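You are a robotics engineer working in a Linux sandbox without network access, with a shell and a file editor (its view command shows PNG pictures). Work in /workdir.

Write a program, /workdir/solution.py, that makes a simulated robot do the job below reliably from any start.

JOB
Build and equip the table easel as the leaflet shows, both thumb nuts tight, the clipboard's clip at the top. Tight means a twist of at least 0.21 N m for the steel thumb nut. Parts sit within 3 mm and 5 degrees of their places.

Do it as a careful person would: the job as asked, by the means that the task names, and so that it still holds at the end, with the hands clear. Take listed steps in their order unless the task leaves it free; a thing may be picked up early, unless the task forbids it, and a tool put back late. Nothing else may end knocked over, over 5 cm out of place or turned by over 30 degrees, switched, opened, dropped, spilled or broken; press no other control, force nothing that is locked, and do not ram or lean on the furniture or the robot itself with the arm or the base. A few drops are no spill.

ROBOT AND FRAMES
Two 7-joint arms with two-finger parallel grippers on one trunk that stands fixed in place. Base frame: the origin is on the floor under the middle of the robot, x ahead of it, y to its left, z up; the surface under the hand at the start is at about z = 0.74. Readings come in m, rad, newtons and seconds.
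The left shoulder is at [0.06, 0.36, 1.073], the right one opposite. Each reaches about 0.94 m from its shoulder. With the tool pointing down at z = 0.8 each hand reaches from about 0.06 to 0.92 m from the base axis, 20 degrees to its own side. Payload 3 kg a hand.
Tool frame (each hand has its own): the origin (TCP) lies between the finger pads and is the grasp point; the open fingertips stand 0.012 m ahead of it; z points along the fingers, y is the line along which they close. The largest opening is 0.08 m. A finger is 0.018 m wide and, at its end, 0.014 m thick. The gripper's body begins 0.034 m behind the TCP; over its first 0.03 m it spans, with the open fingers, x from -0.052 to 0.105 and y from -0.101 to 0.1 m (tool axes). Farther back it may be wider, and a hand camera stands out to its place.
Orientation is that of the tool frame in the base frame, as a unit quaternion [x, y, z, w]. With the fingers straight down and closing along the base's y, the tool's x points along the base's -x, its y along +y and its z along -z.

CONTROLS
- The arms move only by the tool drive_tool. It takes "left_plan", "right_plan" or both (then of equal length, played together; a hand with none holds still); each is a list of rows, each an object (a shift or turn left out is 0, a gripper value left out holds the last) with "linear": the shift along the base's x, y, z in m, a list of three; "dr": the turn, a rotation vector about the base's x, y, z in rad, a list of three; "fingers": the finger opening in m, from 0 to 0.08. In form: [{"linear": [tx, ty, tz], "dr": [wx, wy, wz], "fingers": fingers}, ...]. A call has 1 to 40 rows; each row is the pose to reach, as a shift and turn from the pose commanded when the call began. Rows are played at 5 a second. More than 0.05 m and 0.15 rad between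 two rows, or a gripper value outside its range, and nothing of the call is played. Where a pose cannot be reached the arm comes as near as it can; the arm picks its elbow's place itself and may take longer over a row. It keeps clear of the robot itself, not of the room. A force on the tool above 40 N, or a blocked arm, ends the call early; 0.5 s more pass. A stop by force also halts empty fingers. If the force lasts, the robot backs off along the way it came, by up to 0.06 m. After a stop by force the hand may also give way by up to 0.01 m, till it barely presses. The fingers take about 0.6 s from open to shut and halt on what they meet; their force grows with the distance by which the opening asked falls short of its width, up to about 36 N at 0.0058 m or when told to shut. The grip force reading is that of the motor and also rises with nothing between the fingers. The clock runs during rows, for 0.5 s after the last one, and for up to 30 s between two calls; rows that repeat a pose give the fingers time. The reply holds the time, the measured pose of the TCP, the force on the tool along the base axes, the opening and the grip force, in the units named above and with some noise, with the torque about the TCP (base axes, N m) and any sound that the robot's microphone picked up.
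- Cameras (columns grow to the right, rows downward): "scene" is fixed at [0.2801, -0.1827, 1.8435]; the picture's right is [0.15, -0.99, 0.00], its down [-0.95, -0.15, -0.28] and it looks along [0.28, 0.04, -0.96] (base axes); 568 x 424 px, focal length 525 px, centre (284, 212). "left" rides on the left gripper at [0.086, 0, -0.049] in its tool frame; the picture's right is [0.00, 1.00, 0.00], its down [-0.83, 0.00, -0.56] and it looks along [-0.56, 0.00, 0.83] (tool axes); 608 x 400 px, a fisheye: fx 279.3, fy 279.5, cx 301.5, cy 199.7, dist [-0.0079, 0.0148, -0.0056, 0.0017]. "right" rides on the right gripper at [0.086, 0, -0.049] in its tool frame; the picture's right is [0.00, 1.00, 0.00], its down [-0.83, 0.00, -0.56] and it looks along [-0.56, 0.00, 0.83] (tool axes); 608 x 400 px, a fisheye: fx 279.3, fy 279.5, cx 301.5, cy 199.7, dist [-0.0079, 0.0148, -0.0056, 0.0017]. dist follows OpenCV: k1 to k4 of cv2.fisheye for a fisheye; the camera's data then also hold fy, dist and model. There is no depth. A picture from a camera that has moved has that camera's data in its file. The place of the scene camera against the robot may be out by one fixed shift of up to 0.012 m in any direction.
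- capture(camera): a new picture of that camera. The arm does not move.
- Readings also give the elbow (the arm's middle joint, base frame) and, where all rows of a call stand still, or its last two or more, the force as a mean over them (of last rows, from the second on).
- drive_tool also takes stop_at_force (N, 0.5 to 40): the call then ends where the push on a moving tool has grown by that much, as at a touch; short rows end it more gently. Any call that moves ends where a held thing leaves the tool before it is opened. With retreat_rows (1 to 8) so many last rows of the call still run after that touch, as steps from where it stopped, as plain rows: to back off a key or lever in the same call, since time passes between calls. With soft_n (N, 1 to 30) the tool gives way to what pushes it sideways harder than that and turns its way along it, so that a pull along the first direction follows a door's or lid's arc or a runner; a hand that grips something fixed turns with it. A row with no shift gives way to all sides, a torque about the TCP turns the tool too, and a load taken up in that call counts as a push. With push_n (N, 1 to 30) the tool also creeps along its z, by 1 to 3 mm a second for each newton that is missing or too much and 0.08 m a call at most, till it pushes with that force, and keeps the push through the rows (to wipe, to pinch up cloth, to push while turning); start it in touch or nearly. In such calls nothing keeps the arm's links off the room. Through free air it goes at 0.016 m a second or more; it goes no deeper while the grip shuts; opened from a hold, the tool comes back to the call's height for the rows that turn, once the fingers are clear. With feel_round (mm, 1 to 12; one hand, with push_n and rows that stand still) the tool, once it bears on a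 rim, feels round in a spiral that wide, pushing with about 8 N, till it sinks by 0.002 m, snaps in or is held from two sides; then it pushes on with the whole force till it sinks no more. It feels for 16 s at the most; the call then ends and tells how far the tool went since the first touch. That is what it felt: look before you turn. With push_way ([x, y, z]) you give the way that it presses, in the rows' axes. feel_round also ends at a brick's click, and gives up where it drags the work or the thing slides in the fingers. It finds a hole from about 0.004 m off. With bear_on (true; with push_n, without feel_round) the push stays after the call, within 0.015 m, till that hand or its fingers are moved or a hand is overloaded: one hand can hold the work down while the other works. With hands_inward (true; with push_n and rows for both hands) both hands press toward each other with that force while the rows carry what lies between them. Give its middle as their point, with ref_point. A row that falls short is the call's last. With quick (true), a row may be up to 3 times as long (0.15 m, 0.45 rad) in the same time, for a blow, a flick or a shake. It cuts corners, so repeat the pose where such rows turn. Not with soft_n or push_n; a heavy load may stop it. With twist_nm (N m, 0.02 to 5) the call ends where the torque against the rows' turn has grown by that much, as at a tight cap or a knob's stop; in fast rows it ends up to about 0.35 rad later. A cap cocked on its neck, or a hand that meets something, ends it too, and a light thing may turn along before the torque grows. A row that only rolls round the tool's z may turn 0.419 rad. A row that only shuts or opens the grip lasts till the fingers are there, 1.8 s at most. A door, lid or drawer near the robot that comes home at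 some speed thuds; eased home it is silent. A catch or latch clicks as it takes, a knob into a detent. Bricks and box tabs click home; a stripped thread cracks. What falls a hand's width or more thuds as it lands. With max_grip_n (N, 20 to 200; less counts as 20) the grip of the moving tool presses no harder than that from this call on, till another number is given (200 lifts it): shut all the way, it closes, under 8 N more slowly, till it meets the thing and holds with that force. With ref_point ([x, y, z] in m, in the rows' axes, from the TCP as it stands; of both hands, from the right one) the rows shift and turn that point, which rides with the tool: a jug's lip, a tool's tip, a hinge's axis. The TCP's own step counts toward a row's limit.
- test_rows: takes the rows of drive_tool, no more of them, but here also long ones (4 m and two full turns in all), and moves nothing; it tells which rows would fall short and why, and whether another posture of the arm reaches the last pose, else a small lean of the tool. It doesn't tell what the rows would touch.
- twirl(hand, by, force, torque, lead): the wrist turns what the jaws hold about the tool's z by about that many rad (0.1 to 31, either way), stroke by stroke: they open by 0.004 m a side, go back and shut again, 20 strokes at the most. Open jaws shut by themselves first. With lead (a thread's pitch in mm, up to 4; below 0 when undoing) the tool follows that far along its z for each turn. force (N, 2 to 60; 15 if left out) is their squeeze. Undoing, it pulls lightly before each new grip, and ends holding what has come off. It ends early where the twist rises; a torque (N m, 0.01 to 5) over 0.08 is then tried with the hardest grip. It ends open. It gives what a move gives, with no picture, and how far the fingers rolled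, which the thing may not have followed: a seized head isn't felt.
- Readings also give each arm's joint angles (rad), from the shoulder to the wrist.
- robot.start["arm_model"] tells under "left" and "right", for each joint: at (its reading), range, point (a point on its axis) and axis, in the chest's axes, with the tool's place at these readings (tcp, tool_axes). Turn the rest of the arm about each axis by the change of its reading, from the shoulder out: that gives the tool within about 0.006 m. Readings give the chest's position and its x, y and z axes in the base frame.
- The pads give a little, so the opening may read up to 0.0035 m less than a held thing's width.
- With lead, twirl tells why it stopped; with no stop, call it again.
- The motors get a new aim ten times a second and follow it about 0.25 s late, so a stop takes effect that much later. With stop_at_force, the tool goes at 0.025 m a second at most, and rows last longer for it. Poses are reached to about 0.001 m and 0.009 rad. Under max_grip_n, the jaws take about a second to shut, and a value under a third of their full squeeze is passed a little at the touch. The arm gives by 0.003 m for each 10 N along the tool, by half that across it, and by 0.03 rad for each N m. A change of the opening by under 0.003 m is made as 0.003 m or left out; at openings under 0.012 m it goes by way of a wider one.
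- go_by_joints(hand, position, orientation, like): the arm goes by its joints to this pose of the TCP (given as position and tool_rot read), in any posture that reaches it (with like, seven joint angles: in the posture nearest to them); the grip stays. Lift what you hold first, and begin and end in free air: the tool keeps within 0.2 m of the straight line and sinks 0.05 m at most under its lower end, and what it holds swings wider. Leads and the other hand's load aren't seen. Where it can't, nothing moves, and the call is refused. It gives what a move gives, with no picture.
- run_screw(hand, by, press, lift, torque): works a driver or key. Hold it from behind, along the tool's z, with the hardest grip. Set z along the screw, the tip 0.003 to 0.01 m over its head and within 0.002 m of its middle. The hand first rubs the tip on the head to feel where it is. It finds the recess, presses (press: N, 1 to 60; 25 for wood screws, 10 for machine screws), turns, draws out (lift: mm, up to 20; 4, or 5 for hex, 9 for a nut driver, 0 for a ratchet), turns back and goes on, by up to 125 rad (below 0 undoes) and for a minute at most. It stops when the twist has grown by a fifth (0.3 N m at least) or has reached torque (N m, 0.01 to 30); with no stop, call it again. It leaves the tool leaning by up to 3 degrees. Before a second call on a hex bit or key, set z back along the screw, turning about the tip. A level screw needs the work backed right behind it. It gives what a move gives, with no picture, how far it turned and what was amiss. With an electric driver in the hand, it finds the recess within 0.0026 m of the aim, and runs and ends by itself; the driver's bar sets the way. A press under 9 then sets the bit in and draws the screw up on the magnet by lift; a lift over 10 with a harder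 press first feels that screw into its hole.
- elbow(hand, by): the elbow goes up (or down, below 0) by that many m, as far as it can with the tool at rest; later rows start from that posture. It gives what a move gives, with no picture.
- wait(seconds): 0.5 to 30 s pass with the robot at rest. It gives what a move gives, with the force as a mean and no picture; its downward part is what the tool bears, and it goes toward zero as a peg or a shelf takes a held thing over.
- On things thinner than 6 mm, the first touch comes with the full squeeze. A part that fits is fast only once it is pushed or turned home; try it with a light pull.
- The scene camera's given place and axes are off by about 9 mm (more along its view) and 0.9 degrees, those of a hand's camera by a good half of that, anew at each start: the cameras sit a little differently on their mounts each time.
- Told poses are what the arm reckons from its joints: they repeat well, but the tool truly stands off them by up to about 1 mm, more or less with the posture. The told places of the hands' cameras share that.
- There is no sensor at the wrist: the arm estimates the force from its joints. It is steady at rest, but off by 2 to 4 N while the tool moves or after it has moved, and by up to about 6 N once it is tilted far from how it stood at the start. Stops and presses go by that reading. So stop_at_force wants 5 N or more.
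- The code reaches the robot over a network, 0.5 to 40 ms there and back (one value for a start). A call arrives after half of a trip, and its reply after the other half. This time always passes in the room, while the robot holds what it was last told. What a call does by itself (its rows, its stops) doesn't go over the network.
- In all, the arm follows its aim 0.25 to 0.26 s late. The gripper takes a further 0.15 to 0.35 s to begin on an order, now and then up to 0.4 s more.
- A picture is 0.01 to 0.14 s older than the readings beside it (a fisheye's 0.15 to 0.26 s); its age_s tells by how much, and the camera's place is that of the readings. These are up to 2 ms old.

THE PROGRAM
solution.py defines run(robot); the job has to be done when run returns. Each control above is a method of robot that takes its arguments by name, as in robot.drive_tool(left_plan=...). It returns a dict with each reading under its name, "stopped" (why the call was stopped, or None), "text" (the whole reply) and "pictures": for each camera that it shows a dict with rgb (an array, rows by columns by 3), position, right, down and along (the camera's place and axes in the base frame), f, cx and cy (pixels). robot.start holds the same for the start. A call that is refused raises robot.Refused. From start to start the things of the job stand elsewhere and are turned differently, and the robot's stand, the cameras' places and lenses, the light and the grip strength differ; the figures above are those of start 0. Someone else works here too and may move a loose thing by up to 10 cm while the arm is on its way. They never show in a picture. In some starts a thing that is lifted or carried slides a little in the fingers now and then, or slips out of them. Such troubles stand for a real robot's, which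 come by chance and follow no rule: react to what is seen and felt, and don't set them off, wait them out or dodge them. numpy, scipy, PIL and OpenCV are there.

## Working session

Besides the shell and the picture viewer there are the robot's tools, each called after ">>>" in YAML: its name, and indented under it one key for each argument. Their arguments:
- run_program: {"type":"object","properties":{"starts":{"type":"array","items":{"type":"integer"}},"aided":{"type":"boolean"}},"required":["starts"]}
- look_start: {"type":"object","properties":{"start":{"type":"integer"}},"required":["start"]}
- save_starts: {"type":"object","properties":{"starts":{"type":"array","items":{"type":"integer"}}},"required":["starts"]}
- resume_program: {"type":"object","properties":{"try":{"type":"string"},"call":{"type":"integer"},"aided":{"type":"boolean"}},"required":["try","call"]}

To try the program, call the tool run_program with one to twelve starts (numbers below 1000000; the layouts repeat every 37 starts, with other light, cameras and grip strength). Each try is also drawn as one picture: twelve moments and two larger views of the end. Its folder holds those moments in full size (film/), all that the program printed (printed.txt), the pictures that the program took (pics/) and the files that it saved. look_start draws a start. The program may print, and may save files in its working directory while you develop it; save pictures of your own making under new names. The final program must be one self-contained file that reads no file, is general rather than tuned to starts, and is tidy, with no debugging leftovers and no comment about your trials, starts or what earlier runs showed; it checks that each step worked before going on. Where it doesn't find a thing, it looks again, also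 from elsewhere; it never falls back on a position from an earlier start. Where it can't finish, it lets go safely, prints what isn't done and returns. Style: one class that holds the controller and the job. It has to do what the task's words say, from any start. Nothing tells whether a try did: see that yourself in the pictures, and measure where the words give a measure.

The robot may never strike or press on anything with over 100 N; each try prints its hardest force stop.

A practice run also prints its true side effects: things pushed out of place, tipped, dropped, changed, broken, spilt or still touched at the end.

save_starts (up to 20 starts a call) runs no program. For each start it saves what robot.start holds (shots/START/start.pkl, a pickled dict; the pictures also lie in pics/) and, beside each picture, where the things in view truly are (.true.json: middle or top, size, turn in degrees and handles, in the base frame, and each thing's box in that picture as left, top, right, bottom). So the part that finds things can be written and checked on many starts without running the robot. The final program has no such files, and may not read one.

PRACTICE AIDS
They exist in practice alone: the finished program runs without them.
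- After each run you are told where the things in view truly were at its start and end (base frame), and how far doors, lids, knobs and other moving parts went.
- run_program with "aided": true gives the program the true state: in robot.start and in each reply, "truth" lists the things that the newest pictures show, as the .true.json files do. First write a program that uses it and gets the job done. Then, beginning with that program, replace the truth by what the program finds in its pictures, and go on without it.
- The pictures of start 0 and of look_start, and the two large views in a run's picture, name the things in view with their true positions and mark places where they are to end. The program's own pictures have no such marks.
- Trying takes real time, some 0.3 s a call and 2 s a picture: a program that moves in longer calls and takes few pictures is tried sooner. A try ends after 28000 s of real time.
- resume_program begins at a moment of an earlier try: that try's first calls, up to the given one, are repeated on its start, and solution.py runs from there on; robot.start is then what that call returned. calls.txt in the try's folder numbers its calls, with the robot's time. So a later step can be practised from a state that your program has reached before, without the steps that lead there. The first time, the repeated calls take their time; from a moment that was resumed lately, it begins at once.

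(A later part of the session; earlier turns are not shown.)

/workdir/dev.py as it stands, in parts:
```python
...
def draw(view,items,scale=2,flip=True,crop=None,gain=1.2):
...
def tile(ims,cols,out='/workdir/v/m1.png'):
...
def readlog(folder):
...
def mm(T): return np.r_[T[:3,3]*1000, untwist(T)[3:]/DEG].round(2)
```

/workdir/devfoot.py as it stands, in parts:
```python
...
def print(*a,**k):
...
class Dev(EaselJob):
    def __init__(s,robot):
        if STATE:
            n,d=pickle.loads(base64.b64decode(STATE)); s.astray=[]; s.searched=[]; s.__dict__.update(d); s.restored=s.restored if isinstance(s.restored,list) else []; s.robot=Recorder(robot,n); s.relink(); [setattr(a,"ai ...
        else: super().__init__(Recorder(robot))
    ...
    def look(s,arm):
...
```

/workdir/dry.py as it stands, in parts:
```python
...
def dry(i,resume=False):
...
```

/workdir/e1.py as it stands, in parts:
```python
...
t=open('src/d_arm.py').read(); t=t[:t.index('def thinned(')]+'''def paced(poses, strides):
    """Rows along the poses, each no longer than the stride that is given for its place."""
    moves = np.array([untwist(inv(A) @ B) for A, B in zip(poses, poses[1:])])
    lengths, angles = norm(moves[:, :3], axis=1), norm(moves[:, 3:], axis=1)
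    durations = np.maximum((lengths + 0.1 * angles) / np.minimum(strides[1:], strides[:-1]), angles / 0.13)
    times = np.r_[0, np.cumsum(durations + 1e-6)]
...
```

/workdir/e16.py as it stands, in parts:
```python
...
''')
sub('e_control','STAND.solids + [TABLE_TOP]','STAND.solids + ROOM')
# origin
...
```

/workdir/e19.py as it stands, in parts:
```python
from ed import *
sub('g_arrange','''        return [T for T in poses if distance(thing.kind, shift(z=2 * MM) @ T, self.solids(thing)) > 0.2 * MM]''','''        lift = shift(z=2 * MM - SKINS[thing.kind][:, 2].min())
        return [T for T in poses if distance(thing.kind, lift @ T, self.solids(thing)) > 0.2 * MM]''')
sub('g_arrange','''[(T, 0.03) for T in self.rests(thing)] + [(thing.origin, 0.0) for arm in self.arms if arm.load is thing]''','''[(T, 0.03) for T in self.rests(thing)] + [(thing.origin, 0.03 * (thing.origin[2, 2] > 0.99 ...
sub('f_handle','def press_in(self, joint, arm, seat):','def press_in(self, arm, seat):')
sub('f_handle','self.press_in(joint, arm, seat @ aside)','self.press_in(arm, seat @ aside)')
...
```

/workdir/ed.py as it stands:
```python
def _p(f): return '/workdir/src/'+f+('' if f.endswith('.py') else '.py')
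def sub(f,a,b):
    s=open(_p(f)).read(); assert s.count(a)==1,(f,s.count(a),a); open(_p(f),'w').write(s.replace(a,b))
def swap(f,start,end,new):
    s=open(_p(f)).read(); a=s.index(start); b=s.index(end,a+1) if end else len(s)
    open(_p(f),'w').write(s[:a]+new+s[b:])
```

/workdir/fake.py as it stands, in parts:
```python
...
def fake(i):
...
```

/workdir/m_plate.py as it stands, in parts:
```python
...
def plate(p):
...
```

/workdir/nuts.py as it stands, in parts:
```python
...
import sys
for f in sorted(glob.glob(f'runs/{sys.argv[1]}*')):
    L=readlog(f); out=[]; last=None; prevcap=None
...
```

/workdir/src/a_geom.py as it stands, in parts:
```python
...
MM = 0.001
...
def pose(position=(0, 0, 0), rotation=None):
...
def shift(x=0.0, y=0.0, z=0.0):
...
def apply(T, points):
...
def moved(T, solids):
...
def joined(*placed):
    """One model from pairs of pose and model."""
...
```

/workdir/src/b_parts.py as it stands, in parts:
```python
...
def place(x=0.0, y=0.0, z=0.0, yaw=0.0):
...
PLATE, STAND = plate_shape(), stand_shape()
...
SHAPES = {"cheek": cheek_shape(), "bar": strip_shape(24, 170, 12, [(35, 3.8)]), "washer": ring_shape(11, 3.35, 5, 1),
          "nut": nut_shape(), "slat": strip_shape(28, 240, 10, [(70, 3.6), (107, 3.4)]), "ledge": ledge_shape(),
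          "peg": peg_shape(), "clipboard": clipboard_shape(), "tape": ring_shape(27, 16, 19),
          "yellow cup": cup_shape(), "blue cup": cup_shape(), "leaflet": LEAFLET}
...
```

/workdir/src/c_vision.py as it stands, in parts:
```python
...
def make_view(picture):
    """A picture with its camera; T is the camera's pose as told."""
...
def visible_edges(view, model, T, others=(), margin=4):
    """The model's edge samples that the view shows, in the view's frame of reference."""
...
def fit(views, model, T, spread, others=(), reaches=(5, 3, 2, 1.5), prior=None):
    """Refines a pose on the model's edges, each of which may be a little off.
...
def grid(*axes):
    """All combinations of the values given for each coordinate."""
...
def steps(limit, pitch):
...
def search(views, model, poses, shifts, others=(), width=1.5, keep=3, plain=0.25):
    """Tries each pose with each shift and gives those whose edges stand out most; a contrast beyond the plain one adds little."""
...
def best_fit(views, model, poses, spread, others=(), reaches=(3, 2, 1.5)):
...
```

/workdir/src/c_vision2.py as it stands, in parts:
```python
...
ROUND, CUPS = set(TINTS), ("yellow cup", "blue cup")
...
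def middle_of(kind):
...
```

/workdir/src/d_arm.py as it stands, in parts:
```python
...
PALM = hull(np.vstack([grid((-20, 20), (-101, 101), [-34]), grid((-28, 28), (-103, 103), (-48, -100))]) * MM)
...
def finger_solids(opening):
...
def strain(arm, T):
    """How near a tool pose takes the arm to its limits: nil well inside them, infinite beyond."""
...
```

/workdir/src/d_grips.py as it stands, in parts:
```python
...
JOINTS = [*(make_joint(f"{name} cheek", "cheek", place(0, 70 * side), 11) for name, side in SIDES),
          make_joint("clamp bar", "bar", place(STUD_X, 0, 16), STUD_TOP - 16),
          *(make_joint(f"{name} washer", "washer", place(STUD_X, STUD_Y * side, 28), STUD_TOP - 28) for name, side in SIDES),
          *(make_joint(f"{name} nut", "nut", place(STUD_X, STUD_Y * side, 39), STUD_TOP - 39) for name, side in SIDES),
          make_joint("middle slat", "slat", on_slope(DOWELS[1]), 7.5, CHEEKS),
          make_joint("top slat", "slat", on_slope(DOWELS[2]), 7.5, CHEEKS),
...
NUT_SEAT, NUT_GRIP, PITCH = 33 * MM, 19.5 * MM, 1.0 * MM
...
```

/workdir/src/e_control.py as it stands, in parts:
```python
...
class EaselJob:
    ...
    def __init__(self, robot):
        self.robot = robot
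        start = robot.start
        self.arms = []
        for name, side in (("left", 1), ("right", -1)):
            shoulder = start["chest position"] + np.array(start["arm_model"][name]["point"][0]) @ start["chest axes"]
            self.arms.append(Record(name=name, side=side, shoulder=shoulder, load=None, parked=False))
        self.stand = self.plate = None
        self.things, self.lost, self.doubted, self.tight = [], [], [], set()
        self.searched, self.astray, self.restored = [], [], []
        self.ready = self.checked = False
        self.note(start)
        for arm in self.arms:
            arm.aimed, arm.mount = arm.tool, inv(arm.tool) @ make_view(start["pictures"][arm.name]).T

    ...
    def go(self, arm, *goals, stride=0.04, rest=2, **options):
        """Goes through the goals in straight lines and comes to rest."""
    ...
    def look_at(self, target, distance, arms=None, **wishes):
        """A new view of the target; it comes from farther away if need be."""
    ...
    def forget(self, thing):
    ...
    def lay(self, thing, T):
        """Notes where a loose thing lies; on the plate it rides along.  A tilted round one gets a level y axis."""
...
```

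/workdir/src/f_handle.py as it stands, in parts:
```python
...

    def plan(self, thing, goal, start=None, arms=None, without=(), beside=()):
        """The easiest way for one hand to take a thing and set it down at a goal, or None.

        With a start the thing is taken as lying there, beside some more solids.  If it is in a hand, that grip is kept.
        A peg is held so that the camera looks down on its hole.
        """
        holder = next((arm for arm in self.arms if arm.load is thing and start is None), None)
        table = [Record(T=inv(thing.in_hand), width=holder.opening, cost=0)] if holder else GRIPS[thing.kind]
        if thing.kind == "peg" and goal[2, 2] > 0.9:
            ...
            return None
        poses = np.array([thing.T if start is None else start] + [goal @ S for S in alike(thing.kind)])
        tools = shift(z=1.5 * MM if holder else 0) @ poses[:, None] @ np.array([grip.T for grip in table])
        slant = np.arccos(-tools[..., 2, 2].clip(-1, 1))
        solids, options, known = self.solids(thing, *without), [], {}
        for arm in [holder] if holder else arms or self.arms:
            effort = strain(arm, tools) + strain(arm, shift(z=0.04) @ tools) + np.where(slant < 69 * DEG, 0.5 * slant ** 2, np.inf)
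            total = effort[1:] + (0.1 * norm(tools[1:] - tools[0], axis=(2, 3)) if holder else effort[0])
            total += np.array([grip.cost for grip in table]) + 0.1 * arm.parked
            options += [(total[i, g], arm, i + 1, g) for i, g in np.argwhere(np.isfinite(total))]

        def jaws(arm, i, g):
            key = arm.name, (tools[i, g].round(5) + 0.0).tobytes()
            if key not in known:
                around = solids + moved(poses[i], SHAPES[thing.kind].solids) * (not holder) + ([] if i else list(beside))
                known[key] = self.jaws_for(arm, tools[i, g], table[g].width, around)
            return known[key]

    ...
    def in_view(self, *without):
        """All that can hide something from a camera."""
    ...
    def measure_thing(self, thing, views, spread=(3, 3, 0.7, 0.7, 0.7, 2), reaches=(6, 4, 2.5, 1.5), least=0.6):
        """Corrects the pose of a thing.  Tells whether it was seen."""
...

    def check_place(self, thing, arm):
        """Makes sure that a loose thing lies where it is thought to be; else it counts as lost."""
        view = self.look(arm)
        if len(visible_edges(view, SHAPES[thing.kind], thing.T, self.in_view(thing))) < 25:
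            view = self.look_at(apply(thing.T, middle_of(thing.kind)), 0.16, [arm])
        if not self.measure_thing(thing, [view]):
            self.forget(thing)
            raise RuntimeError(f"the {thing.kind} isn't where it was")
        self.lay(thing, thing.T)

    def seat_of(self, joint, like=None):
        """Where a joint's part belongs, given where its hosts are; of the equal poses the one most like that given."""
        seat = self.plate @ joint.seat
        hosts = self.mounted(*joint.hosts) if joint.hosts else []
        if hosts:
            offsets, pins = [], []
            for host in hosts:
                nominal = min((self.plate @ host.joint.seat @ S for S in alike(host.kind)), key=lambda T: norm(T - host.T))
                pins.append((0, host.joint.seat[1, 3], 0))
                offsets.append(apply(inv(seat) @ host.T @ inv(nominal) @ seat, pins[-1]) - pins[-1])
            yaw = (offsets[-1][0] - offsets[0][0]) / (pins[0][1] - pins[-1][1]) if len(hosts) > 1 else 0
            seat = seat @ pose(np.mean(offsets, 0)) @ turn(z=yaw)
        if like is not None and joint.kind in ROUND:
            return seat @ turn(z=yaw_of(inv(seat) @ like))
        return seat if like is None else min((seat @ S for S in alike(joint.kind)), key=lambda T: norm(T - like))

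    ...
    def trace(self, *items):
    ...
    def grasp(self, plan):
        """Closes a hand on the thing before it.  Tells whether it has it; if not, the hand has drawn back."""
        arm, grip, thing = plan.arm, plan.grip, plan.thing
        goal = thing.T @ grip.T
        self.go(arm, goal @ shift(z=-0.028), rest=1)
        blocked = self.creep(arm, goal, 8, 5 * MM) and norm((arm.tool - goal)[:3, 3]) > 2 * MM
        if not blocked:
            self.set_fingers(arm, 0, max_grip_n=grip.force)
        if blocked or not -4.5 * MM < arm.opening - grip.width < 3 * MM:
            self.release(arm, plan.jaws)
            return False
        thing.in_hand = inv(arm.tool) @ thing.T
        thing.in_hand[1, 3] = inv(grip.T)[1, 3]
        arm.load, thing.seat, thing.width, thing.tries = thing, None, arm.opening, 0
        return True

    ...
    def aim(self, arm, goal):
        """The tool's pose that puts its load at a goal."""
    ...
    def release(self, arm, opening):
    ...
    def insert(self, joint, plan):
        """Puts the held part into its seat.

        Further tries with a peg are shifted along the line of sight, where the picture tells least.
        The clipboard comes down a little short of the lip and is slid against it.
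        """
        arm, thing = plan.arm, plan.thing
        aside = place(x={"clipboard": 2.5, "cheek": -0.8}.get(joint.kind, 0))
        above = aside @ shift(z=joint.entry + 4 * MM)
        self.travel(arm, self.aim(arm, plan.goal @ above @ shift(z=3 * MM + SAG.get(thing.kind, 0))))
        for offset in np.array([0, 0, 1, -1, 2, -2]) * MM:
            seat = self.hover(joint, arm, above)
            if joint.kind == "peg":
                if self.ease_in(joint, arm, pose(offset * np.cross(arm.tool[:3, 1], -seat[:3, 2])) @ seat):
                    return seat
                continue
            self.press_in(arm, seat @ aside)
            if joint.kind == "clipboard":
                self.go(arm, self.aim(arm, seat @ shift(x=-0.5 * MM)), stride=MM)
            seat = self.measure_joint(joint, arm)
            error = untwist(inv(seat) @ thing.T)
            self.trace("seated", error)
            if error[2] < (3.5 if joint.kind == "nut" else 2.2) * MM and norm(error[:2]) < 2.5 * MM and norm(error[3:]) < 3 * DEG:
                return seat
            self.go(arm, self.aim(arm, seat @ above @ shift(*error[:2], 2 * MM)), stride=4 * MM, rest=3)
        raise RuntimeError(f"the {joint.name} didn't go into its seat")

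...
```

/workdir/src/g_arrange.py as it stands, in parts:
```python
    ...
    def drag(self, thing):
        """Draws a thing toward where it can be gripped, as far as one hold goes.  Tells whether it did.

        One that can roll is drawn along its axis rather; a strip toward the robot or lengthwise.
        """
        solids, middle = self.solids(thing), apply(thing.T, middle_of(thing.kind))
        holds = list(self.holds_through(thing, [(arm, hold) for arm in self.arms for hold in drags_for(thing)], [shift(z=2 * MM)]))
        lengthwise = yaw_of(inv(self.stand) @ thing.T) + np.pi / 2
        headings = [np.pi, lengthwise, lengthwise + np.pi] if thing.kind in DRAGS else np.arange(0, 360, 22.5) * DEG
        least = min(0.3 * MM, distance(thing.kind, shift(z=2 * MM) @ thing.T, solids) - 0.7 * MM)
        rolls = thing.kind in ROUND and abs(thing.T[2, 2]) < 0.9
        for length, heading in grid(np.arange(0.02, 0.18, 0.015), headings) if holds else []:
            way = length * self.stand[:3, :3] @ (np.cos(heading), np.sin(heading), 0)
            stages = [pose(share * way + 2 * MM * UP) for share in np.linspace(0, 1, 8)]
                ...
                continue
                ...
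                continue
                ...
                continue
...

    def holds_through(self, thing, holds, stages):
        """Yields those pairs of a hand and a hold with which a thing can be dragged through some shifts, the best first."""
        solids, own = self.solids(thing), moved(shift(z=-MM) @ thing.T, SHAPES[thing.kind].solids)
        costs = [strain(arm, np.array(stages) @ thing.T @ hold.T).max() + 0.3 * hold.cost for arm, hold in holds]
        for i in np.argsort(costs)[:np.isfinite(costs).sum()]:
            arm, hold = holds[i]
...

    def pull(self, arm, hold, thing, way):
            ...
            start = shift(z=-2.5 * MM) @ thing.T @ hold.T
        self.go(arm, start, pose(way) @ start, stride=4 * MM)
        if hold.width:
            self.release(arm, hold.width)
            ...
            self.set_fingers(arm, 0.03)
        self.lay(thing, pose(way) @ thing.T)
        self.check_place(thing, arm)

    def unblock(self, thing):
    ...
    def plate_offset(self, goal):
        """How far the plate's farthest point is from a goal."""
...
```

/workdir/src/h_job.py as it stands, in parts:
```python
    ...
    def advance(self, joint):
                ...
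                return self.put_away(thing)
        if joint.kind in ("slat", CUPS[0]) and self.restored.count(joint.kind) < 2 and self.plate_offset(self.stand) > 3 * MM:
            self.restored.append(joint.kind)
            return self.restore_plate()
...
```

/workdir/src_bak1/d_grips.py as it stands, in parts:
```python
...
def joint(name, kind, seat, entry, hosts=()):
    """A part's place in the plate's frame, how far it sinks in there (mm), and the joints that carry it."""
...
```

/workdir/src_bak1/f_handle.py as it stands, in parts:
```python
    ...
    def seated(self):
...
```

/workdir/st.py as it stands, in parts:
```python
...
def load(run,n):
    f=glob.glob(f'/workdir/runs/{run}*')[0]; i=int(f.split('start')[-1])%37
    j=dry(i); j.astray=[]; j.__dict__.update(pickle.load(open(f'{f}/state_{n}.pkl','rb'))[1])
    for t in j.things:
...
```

```bash
cd /workdir; cat > q9.py <<'E'
from st import *
from dev import tile, draw
import json,os
from PIL import Image
def pic(f):
    p=json.load(open(f[:-4]+'.json')); p['rgb']=np.array(Image.open(f).convert('RGB')); v=make_view(p)
    v.tool=v.T@inv(dry(0).arms[1].mount) if not hasattr(pic,'m') else v.T@inv(pic.m)
    pic.m=getattr(pic,'m',None) if hasattr(pic,'m') else dry(0).arms[1].mount
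    v.blinds=moved(v.tool,finger_solids(0.085)+[PALM]); return v
ims=[]
for run,true in zip(sys.argv[1].split(','),sys.argv[2].split(',')):
    d=glob.glob(f'runs/*_start{run}')[-1]; fs=sorted(glob.glob(d+'/pics/*.png'),key=lambda f:int(os.path.basename(f).split('_')[0]))[-2:]
    j=fake(int(run)%37); out=''
    parts=[(jt.seat if jt.kind!='nut' else shift(*jt.seat[:2,3],NUT_SEAT),SHAPES[jt.kind]) for jt in JOINTS if jt.kind!='clipboard']
    easel=joined((np.eye(4),PLATE),*parts); cs=[jt for jt in JOINTS if jt.kind=='clipboard'][0].seat
    for f in fs:
        v=pic(f); occ=moved(j.plate@cs,SHAPES['clipboard'].solids)
        P=search([v],easel,[j.plate],grid(*[steps(0.014,0.002)]*3),occ,2)
        e=best_fit([v],easel,P,(5,5,5,1,1,1),occ,(6,4,3,2,1.5))
        oth=moved(e.T,easel.solids); r=[]
        for sp in ((1,1,1,1,1,1),(0.5,3,0.15,0.1,0.1,0.3)):
            c=fit([v],SHAPES['clipboard'],e.T@cs,sp,oth,(6,4,2.5,1.5)); r.append(mm(inv(e.T@cs)@c.T)[:3])
        out+=f' | {os.path.basename(f)[-9:-4]} sup {e.support:.2f} {c.support:.2f} {r[0]} {r[1]}'
    ims.append(draw(v,[],scale=0.75,gain=1.1) if len(sys.argv)>3 else None)
    print(run,'true',true,out,flush=True)
if len(sys.argv)>3: tile(ims,3)
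E
python q9.py 111,112,113,114,115,117,118,119,120,121,122,133 0,-2.5,0,-1,-2,0,-1,-1.5,0,-2,-1.5,-1 pic
```

```text
111 true 0  | right sup 0.72 0.65 [-0.7 -1.8  0.8] [-0.8 -0.9  0.3] | right sup 0.69 0.84 [-0.1 -1.   0.2] [-0.1 -0.9  0. ]
112 true -2.5  | right sup 0.68 0.53 [-1.1 -2.5  0.6] [-1.  -2.3  0.3] | right sup 0.69 0.83 [-0.2 -2.6  0.2] [-0.1 -2.3  0. ]
113 true 0  | right sup 0.71 0.64 [-1.  -0.9  0.5] [-0.8  0.4  0.1] | right sup 0.76 0.83 [ 0.3 -0.3  0.7] [ 0.3 -0.5  0.1]
114 true -1  | right sup 0.61 0.74 [0.4 0.1 1.1] [0.4 0.3 0.2] | right sup 0.64 0.80 [-1.2 -0.2  0.7] [-0.4 -0.3  0. ]
115 true -2  | _left sup 0.63 0.75 [ 0.8 -0.8  1.2] [ 0.7 -1.   0.3] | _left sup 0.65 0.61 [0.7 2.1 2.4] [-0.5 -2.1  0.3]
117 true 0  | right sup 0.73 0.61 [-1.5 -0.3  0.2] [-1.1  1.   0. ] | right sup 0.70 0.91 [-1.5  1.1  0.4] [-0.6  1.1 -0. ]
118 true -1  | right sup 0.63 0.58 [-0.7 -1.9  0.9] [-0.6 -0.6  0.2] | right sup 0.67 0.83 [-0.3 -0.8  0.4] [-0.2 -0.8  0.1]
119 true -1.5  | right sup 0.67 0.66 [-0.7 -2.1  0.6] [-0.7 -2.   0.3] | right sup 0.69 0.85 [-0.2 -0.4  0.3] [-0.1 -0.5  0.1]
120 true 0  | right sup 0.63 0.80 [ 0.1 -0.9  0.6] [ 0.2 -1.   0.2] | right sup 0.69 0.74 [ 0.  -1.2  0.9] [ 0.1 -1.4  0.3]
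121 true -2  | right sup 0.74 0.71 [-0.5 -1.2  0. ] [-0.5 -1.1  0. ] | right sup 0.75 0.75 [-1.2 -1.   0.4] [-0.9 -1.1  0.2]
122 true -1.5  | _left sup 0.59 0.75 [-0.7 -0.5  0.5] [-0.5 -0.5  0.1] | _left sup 0.60 0.68 [-0.5 -0.9  0.8] [-0.5 -1.3  0.2]
133 true -1  | right sup 0.68 0.50 [-1.7 -1.5 -0.3] [-1.4 -2.2 -0. ] | right sup 0.73 0.82 [ 0.4 -1.6  0.9] [ 0.4 -1.8  0.2]
```

View /workdir/v/m1.png

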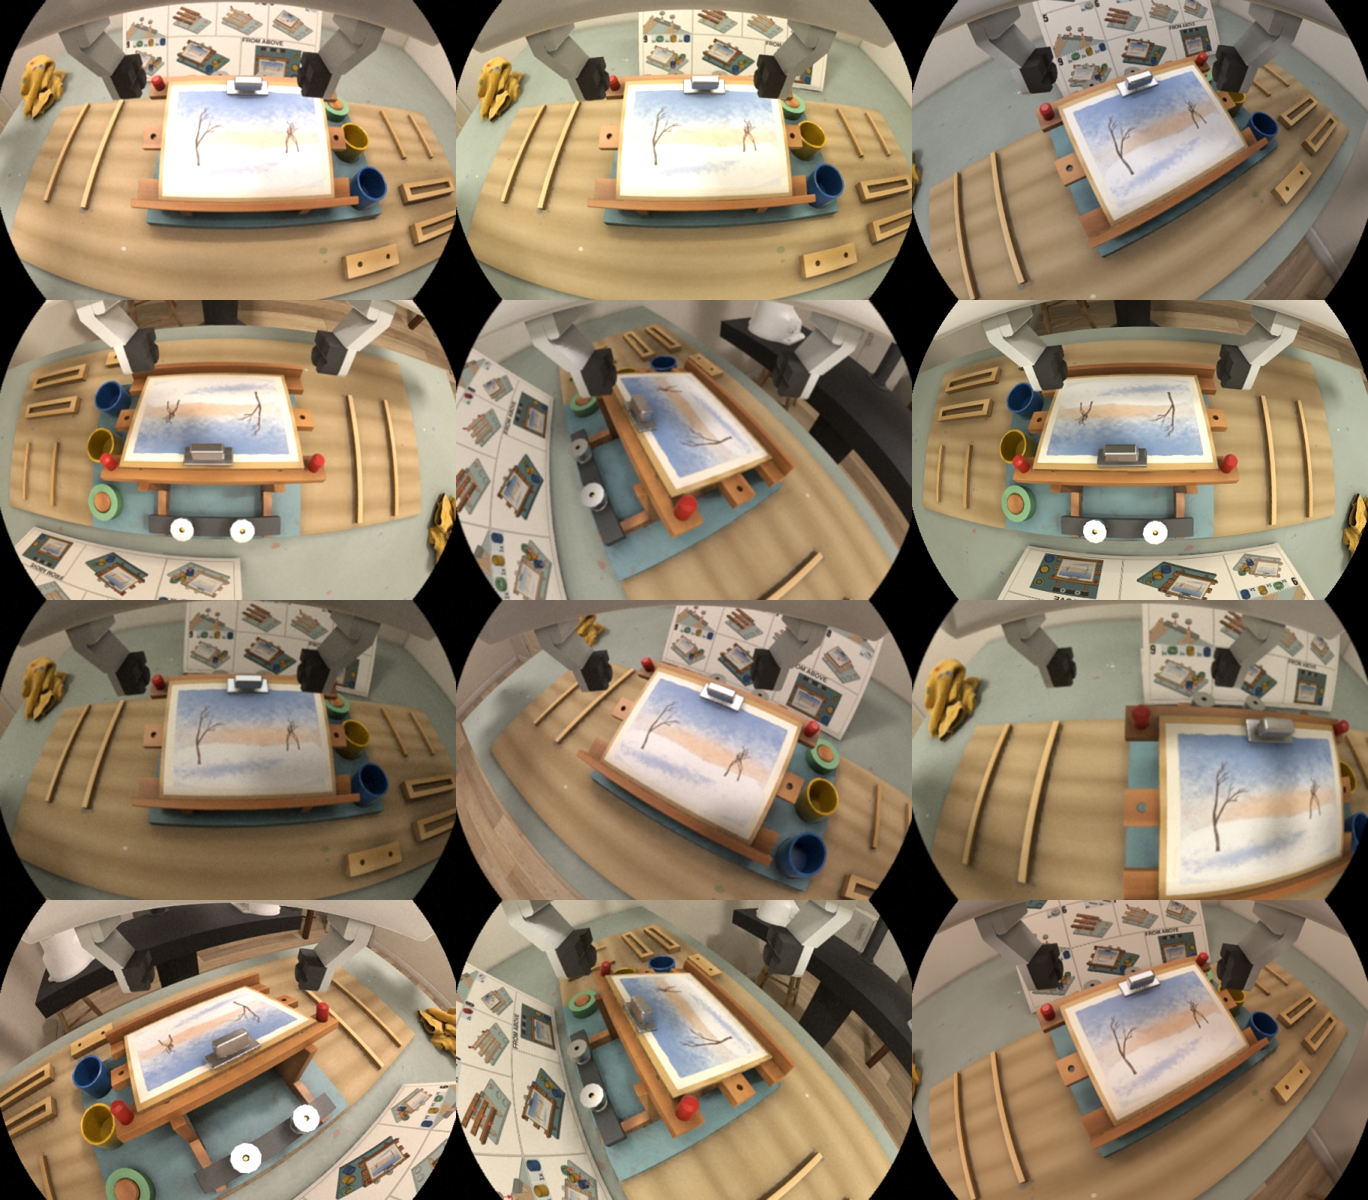

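```bash
cd /workdir; cat > q10.py <<'E'
import glob,re,numpy as np
from dev import readlog
from scipy.spatial.transform import Rotation as R
np.set_printoptions(precision=1,suppress=True,linewidth=200)
for d in sorted(glob.glob('runs/035*')+glob.glob('runs/036*')):
    tr=open(d+'/trace.txt').read(); m=re.search(r'== \[(\d+)\] t=\d+ cpu=\d+ clipboard',tr)
    if not m: continue
    n=int(m[1]); L=readlog(d); seated=[x for x in re.finditer(r'\[(\d+)\] seated (.*)',tr) if int(x[1])<n][-1]; k=int(seated[1])
    arm=L[k][1]['camera']; prev=next(x[2] for x in L[k-1::-1] if 'left_position' in x[2]); M=R.from_quat(prev[arm+'_tool_rot']).as_matrix()
    def off(i):
        T=L[i][2]['truth']; c=[t['centre'] for t in T if 'clipboard' in t['name']]; s=[t['centre'][1] for t in T if 'slat' in t['name'] or 'ledge' in t['name'] or 'cheek' in t['name'] or 'peg' in t['name']]
        return round(1000*(c[0][1]-np.mean(s)),1) if len(s)==7 else round(1000*(c[0][1]-np.mean([t['centre'][1] for t in T if 'slat' in t['name'] or 'ledge' in t['name']])),1)
    c=[t['centre'] for t in L[k][2]['truth'] if 'clipboard' in t['name']][0]
    print(d[5:],arm,'cam',M[:,0],'axis',M[:,2],'w %.1f'%(1000*prev[arm+'_gripper_width']),'seated',seated[2][:20],'true dy',off(k),off(n),'tcp-y %.1f'%(1000*(prev[arm+'_position'][1]-c[1])))
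E
python q10.py
```

```text
035_start14 right cam [-0. -1. -0.] axis [ 0.3  0.  -0.9] w 11.8 seated [-0.08  0.47  0.71   true dy 0.0 0.0 tcp-y 0.1
035_start21 right cam [ 0.6 -0.   0.8] axis [ 0.8  0.  -0.6] w 31.7 seated [ 0.15 -0.24  0.53   true dy -0.9 0.1 tcp-y 0.4
035_start28 right cam [-0.9 -0.  -0.5] axis [ 0.5 -0.  -0.9] w 31.6 seated [ 0.16  0.08  0.53   true dy 0.1 0.1 tcp-y 0.4
035_start29 right cam [-0.8  0.  -0.5] axis [ 0.5 -0.  -0.8] w 31.7 seated [ 0.35  0.18  0.59   true dy 0.7 0.6 tcp-y -0.9
035_start30 right cam [-0.  -1.   0.1] axis [ 0.3 -0.1 -0.9] w 11.7 seated [-0.04 -0.1   0.92   true dy -0.9 -0.9 tcp-y 0.8
035_start31 right cam [-0.  -1.   0.1] axis [ 0.3 -0.1 -0.9] w 11.8 seated [ 0.23 -0.3   0.9    true dy -1.0 -1.0 tcp-y 0.1
035_start32 right cam [-0.  -1.   0.1] axis [ 0.3 -0.1 -0.9] w 11.7 seated [ 0.04  0.32  0.51 - true dy 0.0 0.0 tcp-y 0.0
035_start33 right cam [-0.1 -1.   0.2] axis [ 0.3 -0.2 -0.9] w 11.9 seated [ 0.01 -0.14  0.51 - true dy -1.4 -1.4 tcp-y 0.5
035_start34 right cam [-0.  -1.   0.1] axis [ 0.3 -0.1 -0.9] w 11.7 seated [-0.05  0.11  0.6    true dy -1.1 -1.1 tcp-y 0.3
035_start35 right cam [ 0. -1.  0.] axis [ 0.3  0.  -0.9] w 11.7 seated [0.37 0.2  0.86 0.11 true dy -0.3 -0.3 tcp-y 1.2
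035_start36 right cam [-0.  -1.   0.1] axis [ 0.3 -0.1 -0.9] w 11.7 seated [0.13 0.01 0.95 0.07 true dy -0.9 -0.9 tcp-y 0.1
035_start5 right cam [-0.  -1.   0.1] axis [ 0.3 -0.1 -0.9] w 11.6 seated [ 0.07  0.29  0.7  - true dy -0.9 -0.9 tcp-y 0.4
036_start11 right cam [-0. -1.  0.] axis [ 0.3 -0.  -0.9] w 11.8 seated [ 0.07  0.83  0.83   true dy -0.4 -0.3 tcp-y 1.1
036_start19 right cam [ 0. -1. -0.] axis [ 0.3  0.  -0.9] w 11.8 seated [ 0.21  0.1   0.68 - true dy -1.6 -1.6 tcp-y 1.2
036_start33 right cam [-0.1 -1.   0.2] axis [ 0.3 -0.2 -0.9] w 11.9 seated [-0.2  -0.18  0.23   true dy -1.6 -1.6 tcp-y 0.8
036_start36 right cam [-0.  -1.   0.1] axis [ 0.3 -0.1 -0.9] w 11.7 seated [-0.47 -0.27  0.8  - true dy -0.0 0.1 tcp-y 0.1
036_start8 right cam [-0.  -1.   0.1] axis [ 0.3 -0.1 -0.9] w 11.8 seated [-0.19  0.15  0.66   true dy -0.1 -0.1 tcp-y 1.2
```

```bash
cd /workdir; cat > pv.py <<'E'
# pv.py RUN list x y r   |  pv.py RUN n n n ... [s=] [c=]
import sys,glob,json,os,cv2,numpy as np
d=glob.glob(f'runs/{sys.argv[1]}*')[0]; fs={int(os.path.basename(f).split('_')[0]):f for f in glob.glob(d+'/pics/*.png')}
o=dict(a.split('=') for a in sys.argv if '=' in a); A=[a for a in sys.argv[2:] if '=' not in a]
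if A[0]=='list':
    x,y,r=map(float,A[1:4]); out=[]
    for n in sorted(fs):
        p=json.load(open(fs[n][:-4]+'.json')); P=np.array(p['position']); a=np.array(p['along'])+0.25*np.array(p['down'])*0; q=P+a*(0.765-P[2])/min(a[2],-0.05)
        if np.hypot(q[0]-x,q[1]-y)<r: out.append(f'{n}{os.path.basename(fs[n])[len(str(n).zfill(3))+1]}:{P[2]*1000-749:.0f}')
    print(' '.join(out))
else:
    s=float(o.get('s',0.75)); c=int(o.get('c',3)); ims=[]
    for n in map(int,A):
        im=cv2.imread(fs[n])[::-1,::-1]
        if 'z' in o: im=im[20:220,150:454]
        im=cv2.resize(np.ascontiguousarray(im),None,fx=s,fy=s,interpolation=cv2.INTER_CUBIC); cv2.putText(im,str(n),(5,20),0,0.7,(0,255,255),2); ims.append(im)
    ims+=[ims[0]*0]*(-len(ims)%c); cv2.imwrite('v/m1.png',np.vstack([np.hstack(ims[i:i+c]) for i in range(0,len(ims),c)]))
E
python pv.py 037_start112 list 0.729 -0.34 0.07; python pv.py 037_start112 list 0.637 -0.247 0.07;  echo; python pv.py 037_start133 list 0.662 -0.426 0.07; python pv.py 037_start133 list 0.82 -0.485 0.09
```

```text
36r:181 600r:89 605r:74
379l:79 635r:106 642r:138 644r:122 646r:122 648r:107 655r:138 657r:123 659r:122 661r:107 668r:138 670r:122 672r:122 674r:107 682r:138 684r:123 686r:123 688r:107 693r:91 780r:97 782r:77 785r:111

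23r:190 40r:270 66r:170 86r:141 92r:127 94r:123 100r:141 102r:153 616r:106 621r:127 623r:127 626r:109 631r:105 634r:146 640r:122 642r:122 644r:109 649r:104 652r:147 658r:124 660r:124 663r:86 668r:68
813r:96 816r:156 818r:183 820r:231 822r:86 827r:71 829r:68 834r:86 841r:124 844r:156 846r:184 849r:183 855r:126 860r:107
```

```bash
cd /workdir; python pv.py 037_start112 635 646 648 661 674 688 z=1 s=1.4; cp v/m1.png v/m2.png; python pv.py 037_start133 616 621 626 631 634 644 649 663 813 816 822 829 z=1 s=1.1 c=4; sed -n '/^59[0-9] /,/^66[0-9] /p' runs/037_start112/calls.txt | head -0
```

```text
(no output)
```

View /workdir/v/m2.png

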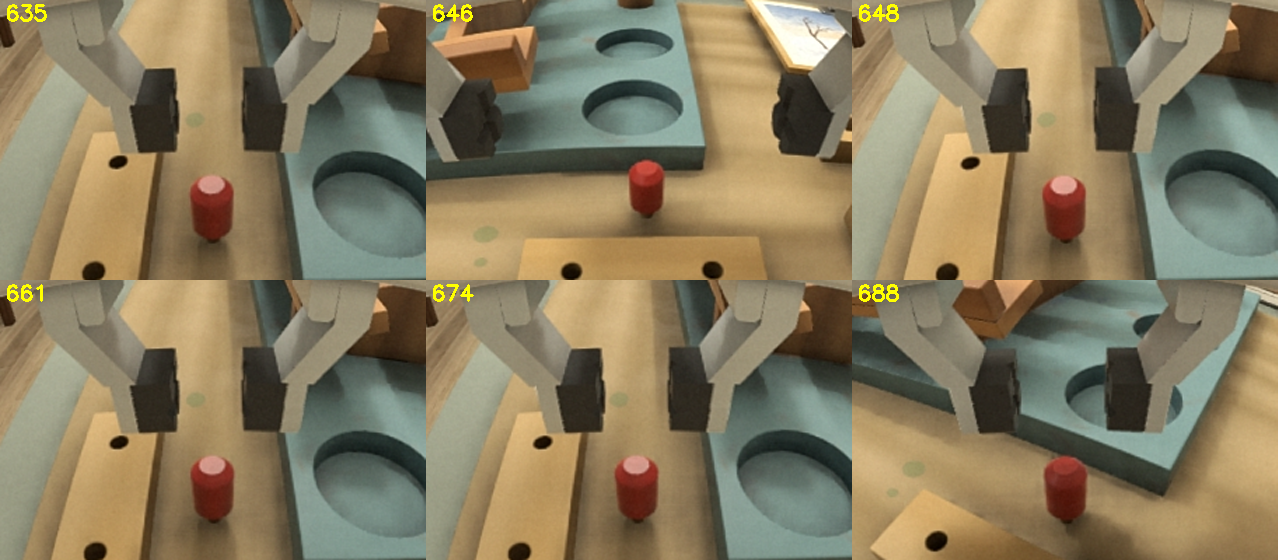

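View /workdir/v/m1.png

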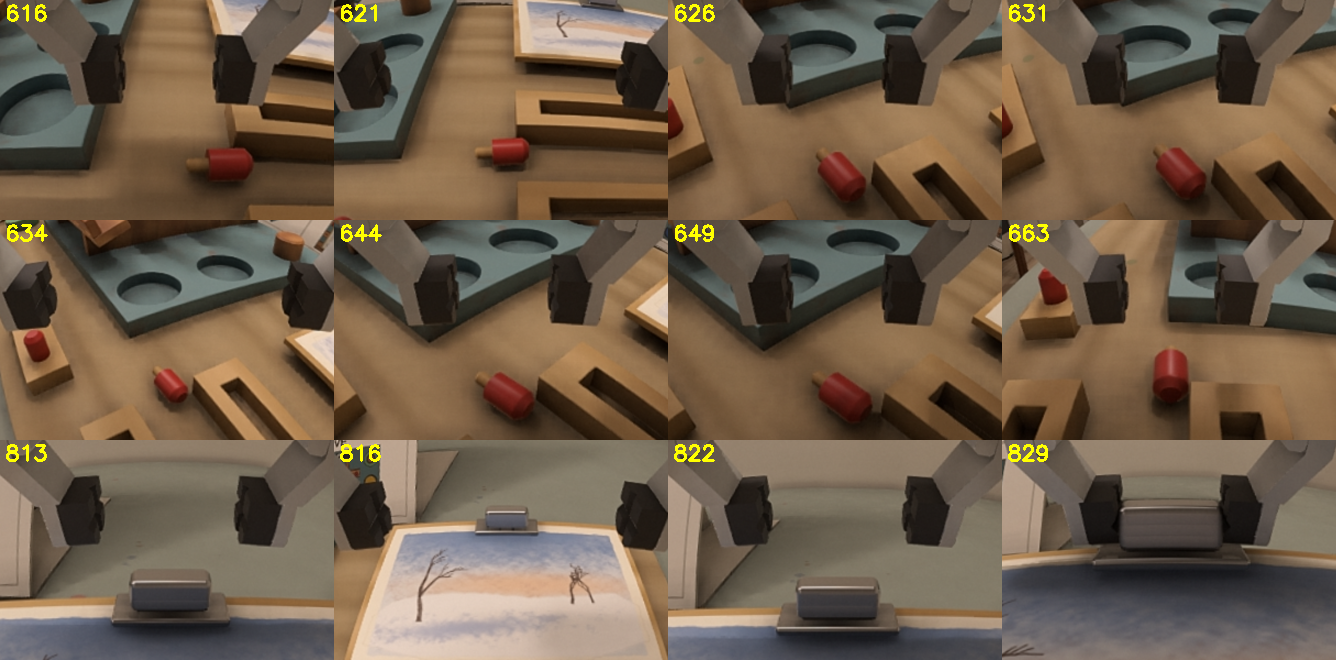

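```bash
cd /workdir; awk '$1>=600 && $1<=625' runs/037_start112/calls.txt | tr '\n' ';'; echo; ls runs/037_start112/pics | grep png | awk -F_ '$1+0>=630 && $1+0<=665' | tr '\n' ' '; cat > e20.py <<'E'
from ed import *
sub('f_handle','''        The clipboard comes down a little short of the lip and is slid against it.
''','''        The clipboard comes down a little short of the lip and is slid against it; seen from the side it seems a little too far off.
''')
sub('f_handle','''        aside = place(x={"clipboard": 2.5, "cheek": -0.8}.get(joint.kind, 0))
''','''        aside = place(*{"clipboard": (2.5, -0.9 * plan.grip.T[1, 0]), "cheek": (-0.8, 0)}.get(joint.kind, (0, 0)))
''')
sub('f_handle','self.aim(arm, seat @ shift(x=-0.5 * MM)), stride=MM)','self.aim(arm, seat @ aside @ shift(x=-3 * MM)), stride=MM)')
sub('h_job','''        if joint.kind in ("slat", CUPS[0]) and self.restored.count(joint.kind) < 2 and self.plate_offset(self.stand) > 3 * MM:
''','''        allowed = {"slat": 2 * MM, CUPS[0]: 3 * MM}.get(joint.kind, np.inf)
        if self.plate_offset(self.stand) > allowed and self.restored.count(joint.kind) < 2:
''')
# misses
sub('e_control','self.searched, self.astray, self.restored = [], [], []','self.searched, self.astray, self.restored, self.missed = [], [], [], []')
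sub('f_handle','''    def plan(self, thing, goal,''','''    def ill_luck(self, tools):
        """How often the fingers have already failed at about each of these tool poses."""
        return sum((norm(tools[..., :3, 3] - T[:3, 3], axis=-1) < 0.012) * (np.abs(tools[..., :3, 1] @ T[:3, 1]) > 0.94) for T in self.missed)

    def plan(self, thing, goal,''')
sub('f_handle','''            total += np.array([grip.cost for grip in table]) + 0.1 * arm.parked
''','''            total += np.array([grip.cost for grip in table]) + 0.1 * arm.parked + 1.5 * self.failures_at(tools[0])
''')
sub('f_handle','''            self.release(arm, plan.jaws)
            return False
''','''            self.missed.append(goal)
            self.release(arm, plan.jaws)
            return False
''')
sub('f_handle','''    def ill_luck(self, tools):
        """How often the fingers have already failed at about each of these tool poses."""
        return sum((norm(tools[..., :3, 3] - T[:3, 3], axis=-1) < 0.012) * (np.abs(tools[..., :3, 1] @ T[:3, 1]) > 0.94) for T in self.missed)
''','''    def failures_at(self, tools):
        """How often the fingers have already failed at about these tool poses."""
        spots, across = tools[..., :3, 3], tools[..., :3, 1]
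        return sum((norm(spots - T[:3, 3], axis=-1) < 0.012) & (np.abs(across @ T[:3, 1]) > 0.94) for T in self.missed)
''')
sub('g_arrange','''        costs = [strain(arm, np.array(stages) @ thing.T @ hold.T).max() + 0.3 * hold.cost for arm, hold in holds]
''','''        costs = [strain(arm, np.array(stages) @ thing.T @ hold.T).max() + 0.3 * hold.cost + self.failures_at(thing.T @ hold.T)
                 for arm, hold in holds]
''')
sub('g_arrange','''[shift(z=2 * MM)]))
''','''[shift(z=2 * MM)]))
        holds = list(self.holds_through(thing, holds, [shift(z=-MM)])) or holds
''')
sub('g_arrange','''        self.go(arm, start, pose(way) @ start, stride=4 * MM)
''','''        self.go(arm, start, pose(way) @ start, stride=4 * MM, stop_at_force=25)
''')
sub('g_arrange','''        self.lay(thing, pose(way) @ thing.T)
        self.check_place(thing, arm)
''','''        self.missed.append(thing.T @ hold.T)
        self.lay(thing, pose(way) @ thing.T)
        self.check_place(thing, arm)
''')
swap('f_handle','    def check_place(','    def seat_of(','''    def check_place(self, thing, arm):
        """Makes sure that a loose thing lies where it is thought to be, with a second look if need be; else it counts as lost."""
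        view = self.look(arm)
        if len(visible_edges(view, SHAPES[thing.kind], thing.T, self.in_view(thing))) < 25 or not self.measure_thing(thing, [view]):
            view = self.look_at(apply(thing.T, middle_of(thing.kind)), 0.16 if thing.kind in ROUND else 0.22, [arm])
            if not self.measure_thing(thing, [view], least=0.72):
                self.forget(thing)
                raise RuntimeError(f"the {thing.kind} isn't where it was")
        self.lay(thing, thing.T)

''')
E
python e20.py; cat xd.py; sed -i 's/s.astray=\[\]; s.searched=\[\];/s.astray=[]; s.searched=[]; s.missed=[];/' devfoot.py; sed -i 's/j.astray=\[\];/j.astray=[]; j.missed=[];/' st.py
```

```text
600 1314.4 s drive_tool;601 1315.6 s drive_tool;602 1317.3 s drive_tool;603 1318.5 s drive_tool;604 1320.3 s drive_tool;605 1320.4 s capture;606 1322.1 s drive_tool;607 1322.1 s capture;608 1326.9 s drive_tool;609 1326.9 s capture;610 1332.5 s drive_tool;611 1332.5 s capture;612 1333.5 s drive_tool;613 1335.5 s drive_tool;614 1336.7 s drive_tool;615 1338.4 s drive_tool;616 1339.5 s drive_tool;617 1341.4 s drive_tool;618 1341.5 s capture;619 1343.2 s drive_tool;620 1343.2 s capture;621 1347.9 s drive_tool;622 1347.9 s capture;623 1353.7 s drive_tool;624 1353.7 s capture;625 1354.7 s drive_tool;
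632_right.png 635_right.png 642_right.png 644_right.png 646_right.png 648_right.png 655_right.png 657_right.png 659_right.png 661_right.png DROPS=('bar','nut','slat','ledge','peg','clipboard','tape','yellow cup','blue cup','washer')
SEED=6; NDROPS=5
def _t(s,nut): s.tight.add(nut.joint.name)
Dev.tighten=_t
def run(robot):
    Dev(robot).run()
```

```bash
cd /workdir && ls && cmp solution.py final_v1.py && echo same; cat e20.py | head -150
```

```text
ba.py
base.py
build.py
cam.py
corr0.pkl
corr1.pkl
dev.py
devfoot.py
dr.sh
dry.py
e1.py
e10.py
e11.py
e12.py
e13.py
e14.py
e15.py
e16.py
e17.py
e18.py
e19.py
e2.py
e20.py
e3.py
e4.py
e5.py
e9.py
ed.py
ev.sh
fake.py
final_v1.py
hv.py
j1.py
j2.py
j3.py
j4.py
lg.py
lint.py
m_clip.py
m_fing.py
m_hold.py
m_plate.py
m_things.py
metro.py
metro2.py
nuts.py
o4.txt
orth.py
pics
pr.sh
pv.py
q1.py
q10.py
q2.py
q3.py
q4.py
q5.py
q6.py
q7.py
q8.py
q9.py
rows.py
rp.py
runs
shots
slips.py
solution.py
src
src_bak1
src_bak10
src_bak11
src_bak12
src_bak2
src_bak3
src_bak4
src_bak5
src_bak6
src_bak7
src_bak8
src_bak9
st.py
start0
stats.py
sv.py
t.py
t1.py
t10.py
t11.py
t12.py
t13.py
t14.py
t15.py
t2.py
t3.py
t4.py
t5.py
t6.py
t7.py
t8.py
t9.py
tab.py
tab2.py
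tr.py
v
vt.py
x1.py
x2.py
x3.py
x_survey.py
xd.py
xd2.py
zv.py
same
from ed import *
sub('f_handle','''        The clipboard comes down a little short of the lip and is slid against it.
''','''        The clipboard comes down a little short of the lip and is slid against it; seen from the side it seems a little too far off.
''')
sub('f_handle','''        aside = place(x={"clipboard": 2.5, "cheek": -0.8}.get(joint.kind, 0))
''','''        aside = place(*{"clipboard": (2.5, -0.9 * plan.grip.T[1, 0]), "cheek": (-0.8, 0)}.get(joint.kind, (0, 0)))
''')
sub('f_handle','self.aim(arm, seat @ shift(x=-0.5 * MM)), stride=MM)','self.aim(arm, seat @ aside @ shift(x=-3 * MM)), stride=MM)')
sub('h_job','''        if joint.kind in ("slat", CUPS[0]) and self.restored.count(joint.kind) < 2 and self.plate_offset(self.stand) > 3 * MM:
''','''        allowed = {"slat": 2 * MM, CUPS[0]: 3 * MM}.get(joint.kind, np.inf)
        if self.plate_offset(self.stand) > allowed and self.restored.count(joint.kind) < 2:
''')
# misses
sub('e_control','self.searched, self.astray, self.restored = [], [], []','self.searched, self.astray, self.restored, self.missed = [], [], [], []')
sub('f_handle','''    def plan(self, thing, goal,''','''    def ill_luck(self, tools):
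        """How often the fingers have already failed at about each of these tool poses."""
        return sum((norm(tools[..., :3, 3] - T[:3, 3], axis=-1) < 0.012) * (np.abs(tools[..., :3, 1] @ T[:3, 1]) > 0.94) for T in self.missed)

    def plan(self, thing, goal,''')
sub('f_handle','''            total += np.array([grip.cost for grip in table]) + 0.1 * arm.parked
''','''            total += np.array([grip.cost for grip in table]) + 0.1 * arm.parked + 1.5 * self.failures_at(tools[0])
''')
sub('f_handle','''            self.release(arm, plan.jaws)
            return False
''','''            self.missed.append(goal)
            self.release(arm, plan.jaws)
            return False
''')
sub('f_handle','''    def ill_luck(self, tools):
        """How often the fingers have already failed at about each of these tool poses."""
        return sum((norm(tools[..., :3, 3] - T[:3, 3], axis=-1) < 0.012) * (np.abs(tools[..., :3, 1] @ T[:3, 1]) > 0.94) for T in self.missed)
''','''    def failures_at(self, tools):
        """How often the fingers have already failed at about these tool poses."""
        spots, across = tools[..., :3, 3], tools[..., :3, 1]
        return sum((norm(spots - T[:3, 3], axis=-1) < 0.012) & (np.abs(across @ T[:3, 1]) > 0.94) for T in self.missed)
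''')
sub('g_arrange','''        costs = [strain(arm, np.array(stages) @ thing.T @ hold.T).max() + 0.3 * hold.cost for arm, hold in holds]
''','''        costs = [strain(arm, np.array(stages) @ thing.T @ hold.T).max() + 0.3 * hold.cost + self.failures_at(thing.T @ hold.T)
                 for arm, hold in holds]
''')
sub('g_arrange','''[shift(z=2 * MM)]))
''','''[shift(z=2 * MM)]))
        holds = list(self.holds_through(thing, holds, [shift(z=-MM)])) or holds
''')
sub('g_arrange','''        self.go(arm, start, pose(way) @ start, stride=4 * MM)
''','''        self.go(arm, start, pose(way) @ start, stride=4 * MM, stop_at_force=25)
''')
sub('g_arrange','''        self.lay(thing, pose(way) @ thing.T)
        self.check_place(thing, arm)
''','''        self.missed.append(thing.T @ hold.T)
        self.lay(thing, pose(way) @ thing.T)
        self.check_place(thing, arm)
''')
swap('f_handle','    def check_place(','    def seat_of(','''    def check_place(self, thing, arm):
        """Makes sure that a loose thing lies where it is thought to be, with a second look if need be; else it counts as lost."""
        view = self.look(arm)
        if len(visible_edges(view, SHAPES[thing.kind], thing.T, self.in_view(thing))) < 25 or not self.measure_thing(thing, [view]):
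            view = self.look_at(apply(thing.T, middle_of(thing.kind)), 0.16 if thing.kind in ROUND else 0.22, [arm])
            if not self.measure_thing(thing, [view], least=0.72):
                self.forget(thing)
                raise RuntimeError(f"the {thing.kind} isn't where it was")
        self.lay(thing, thing.T)

''')
```

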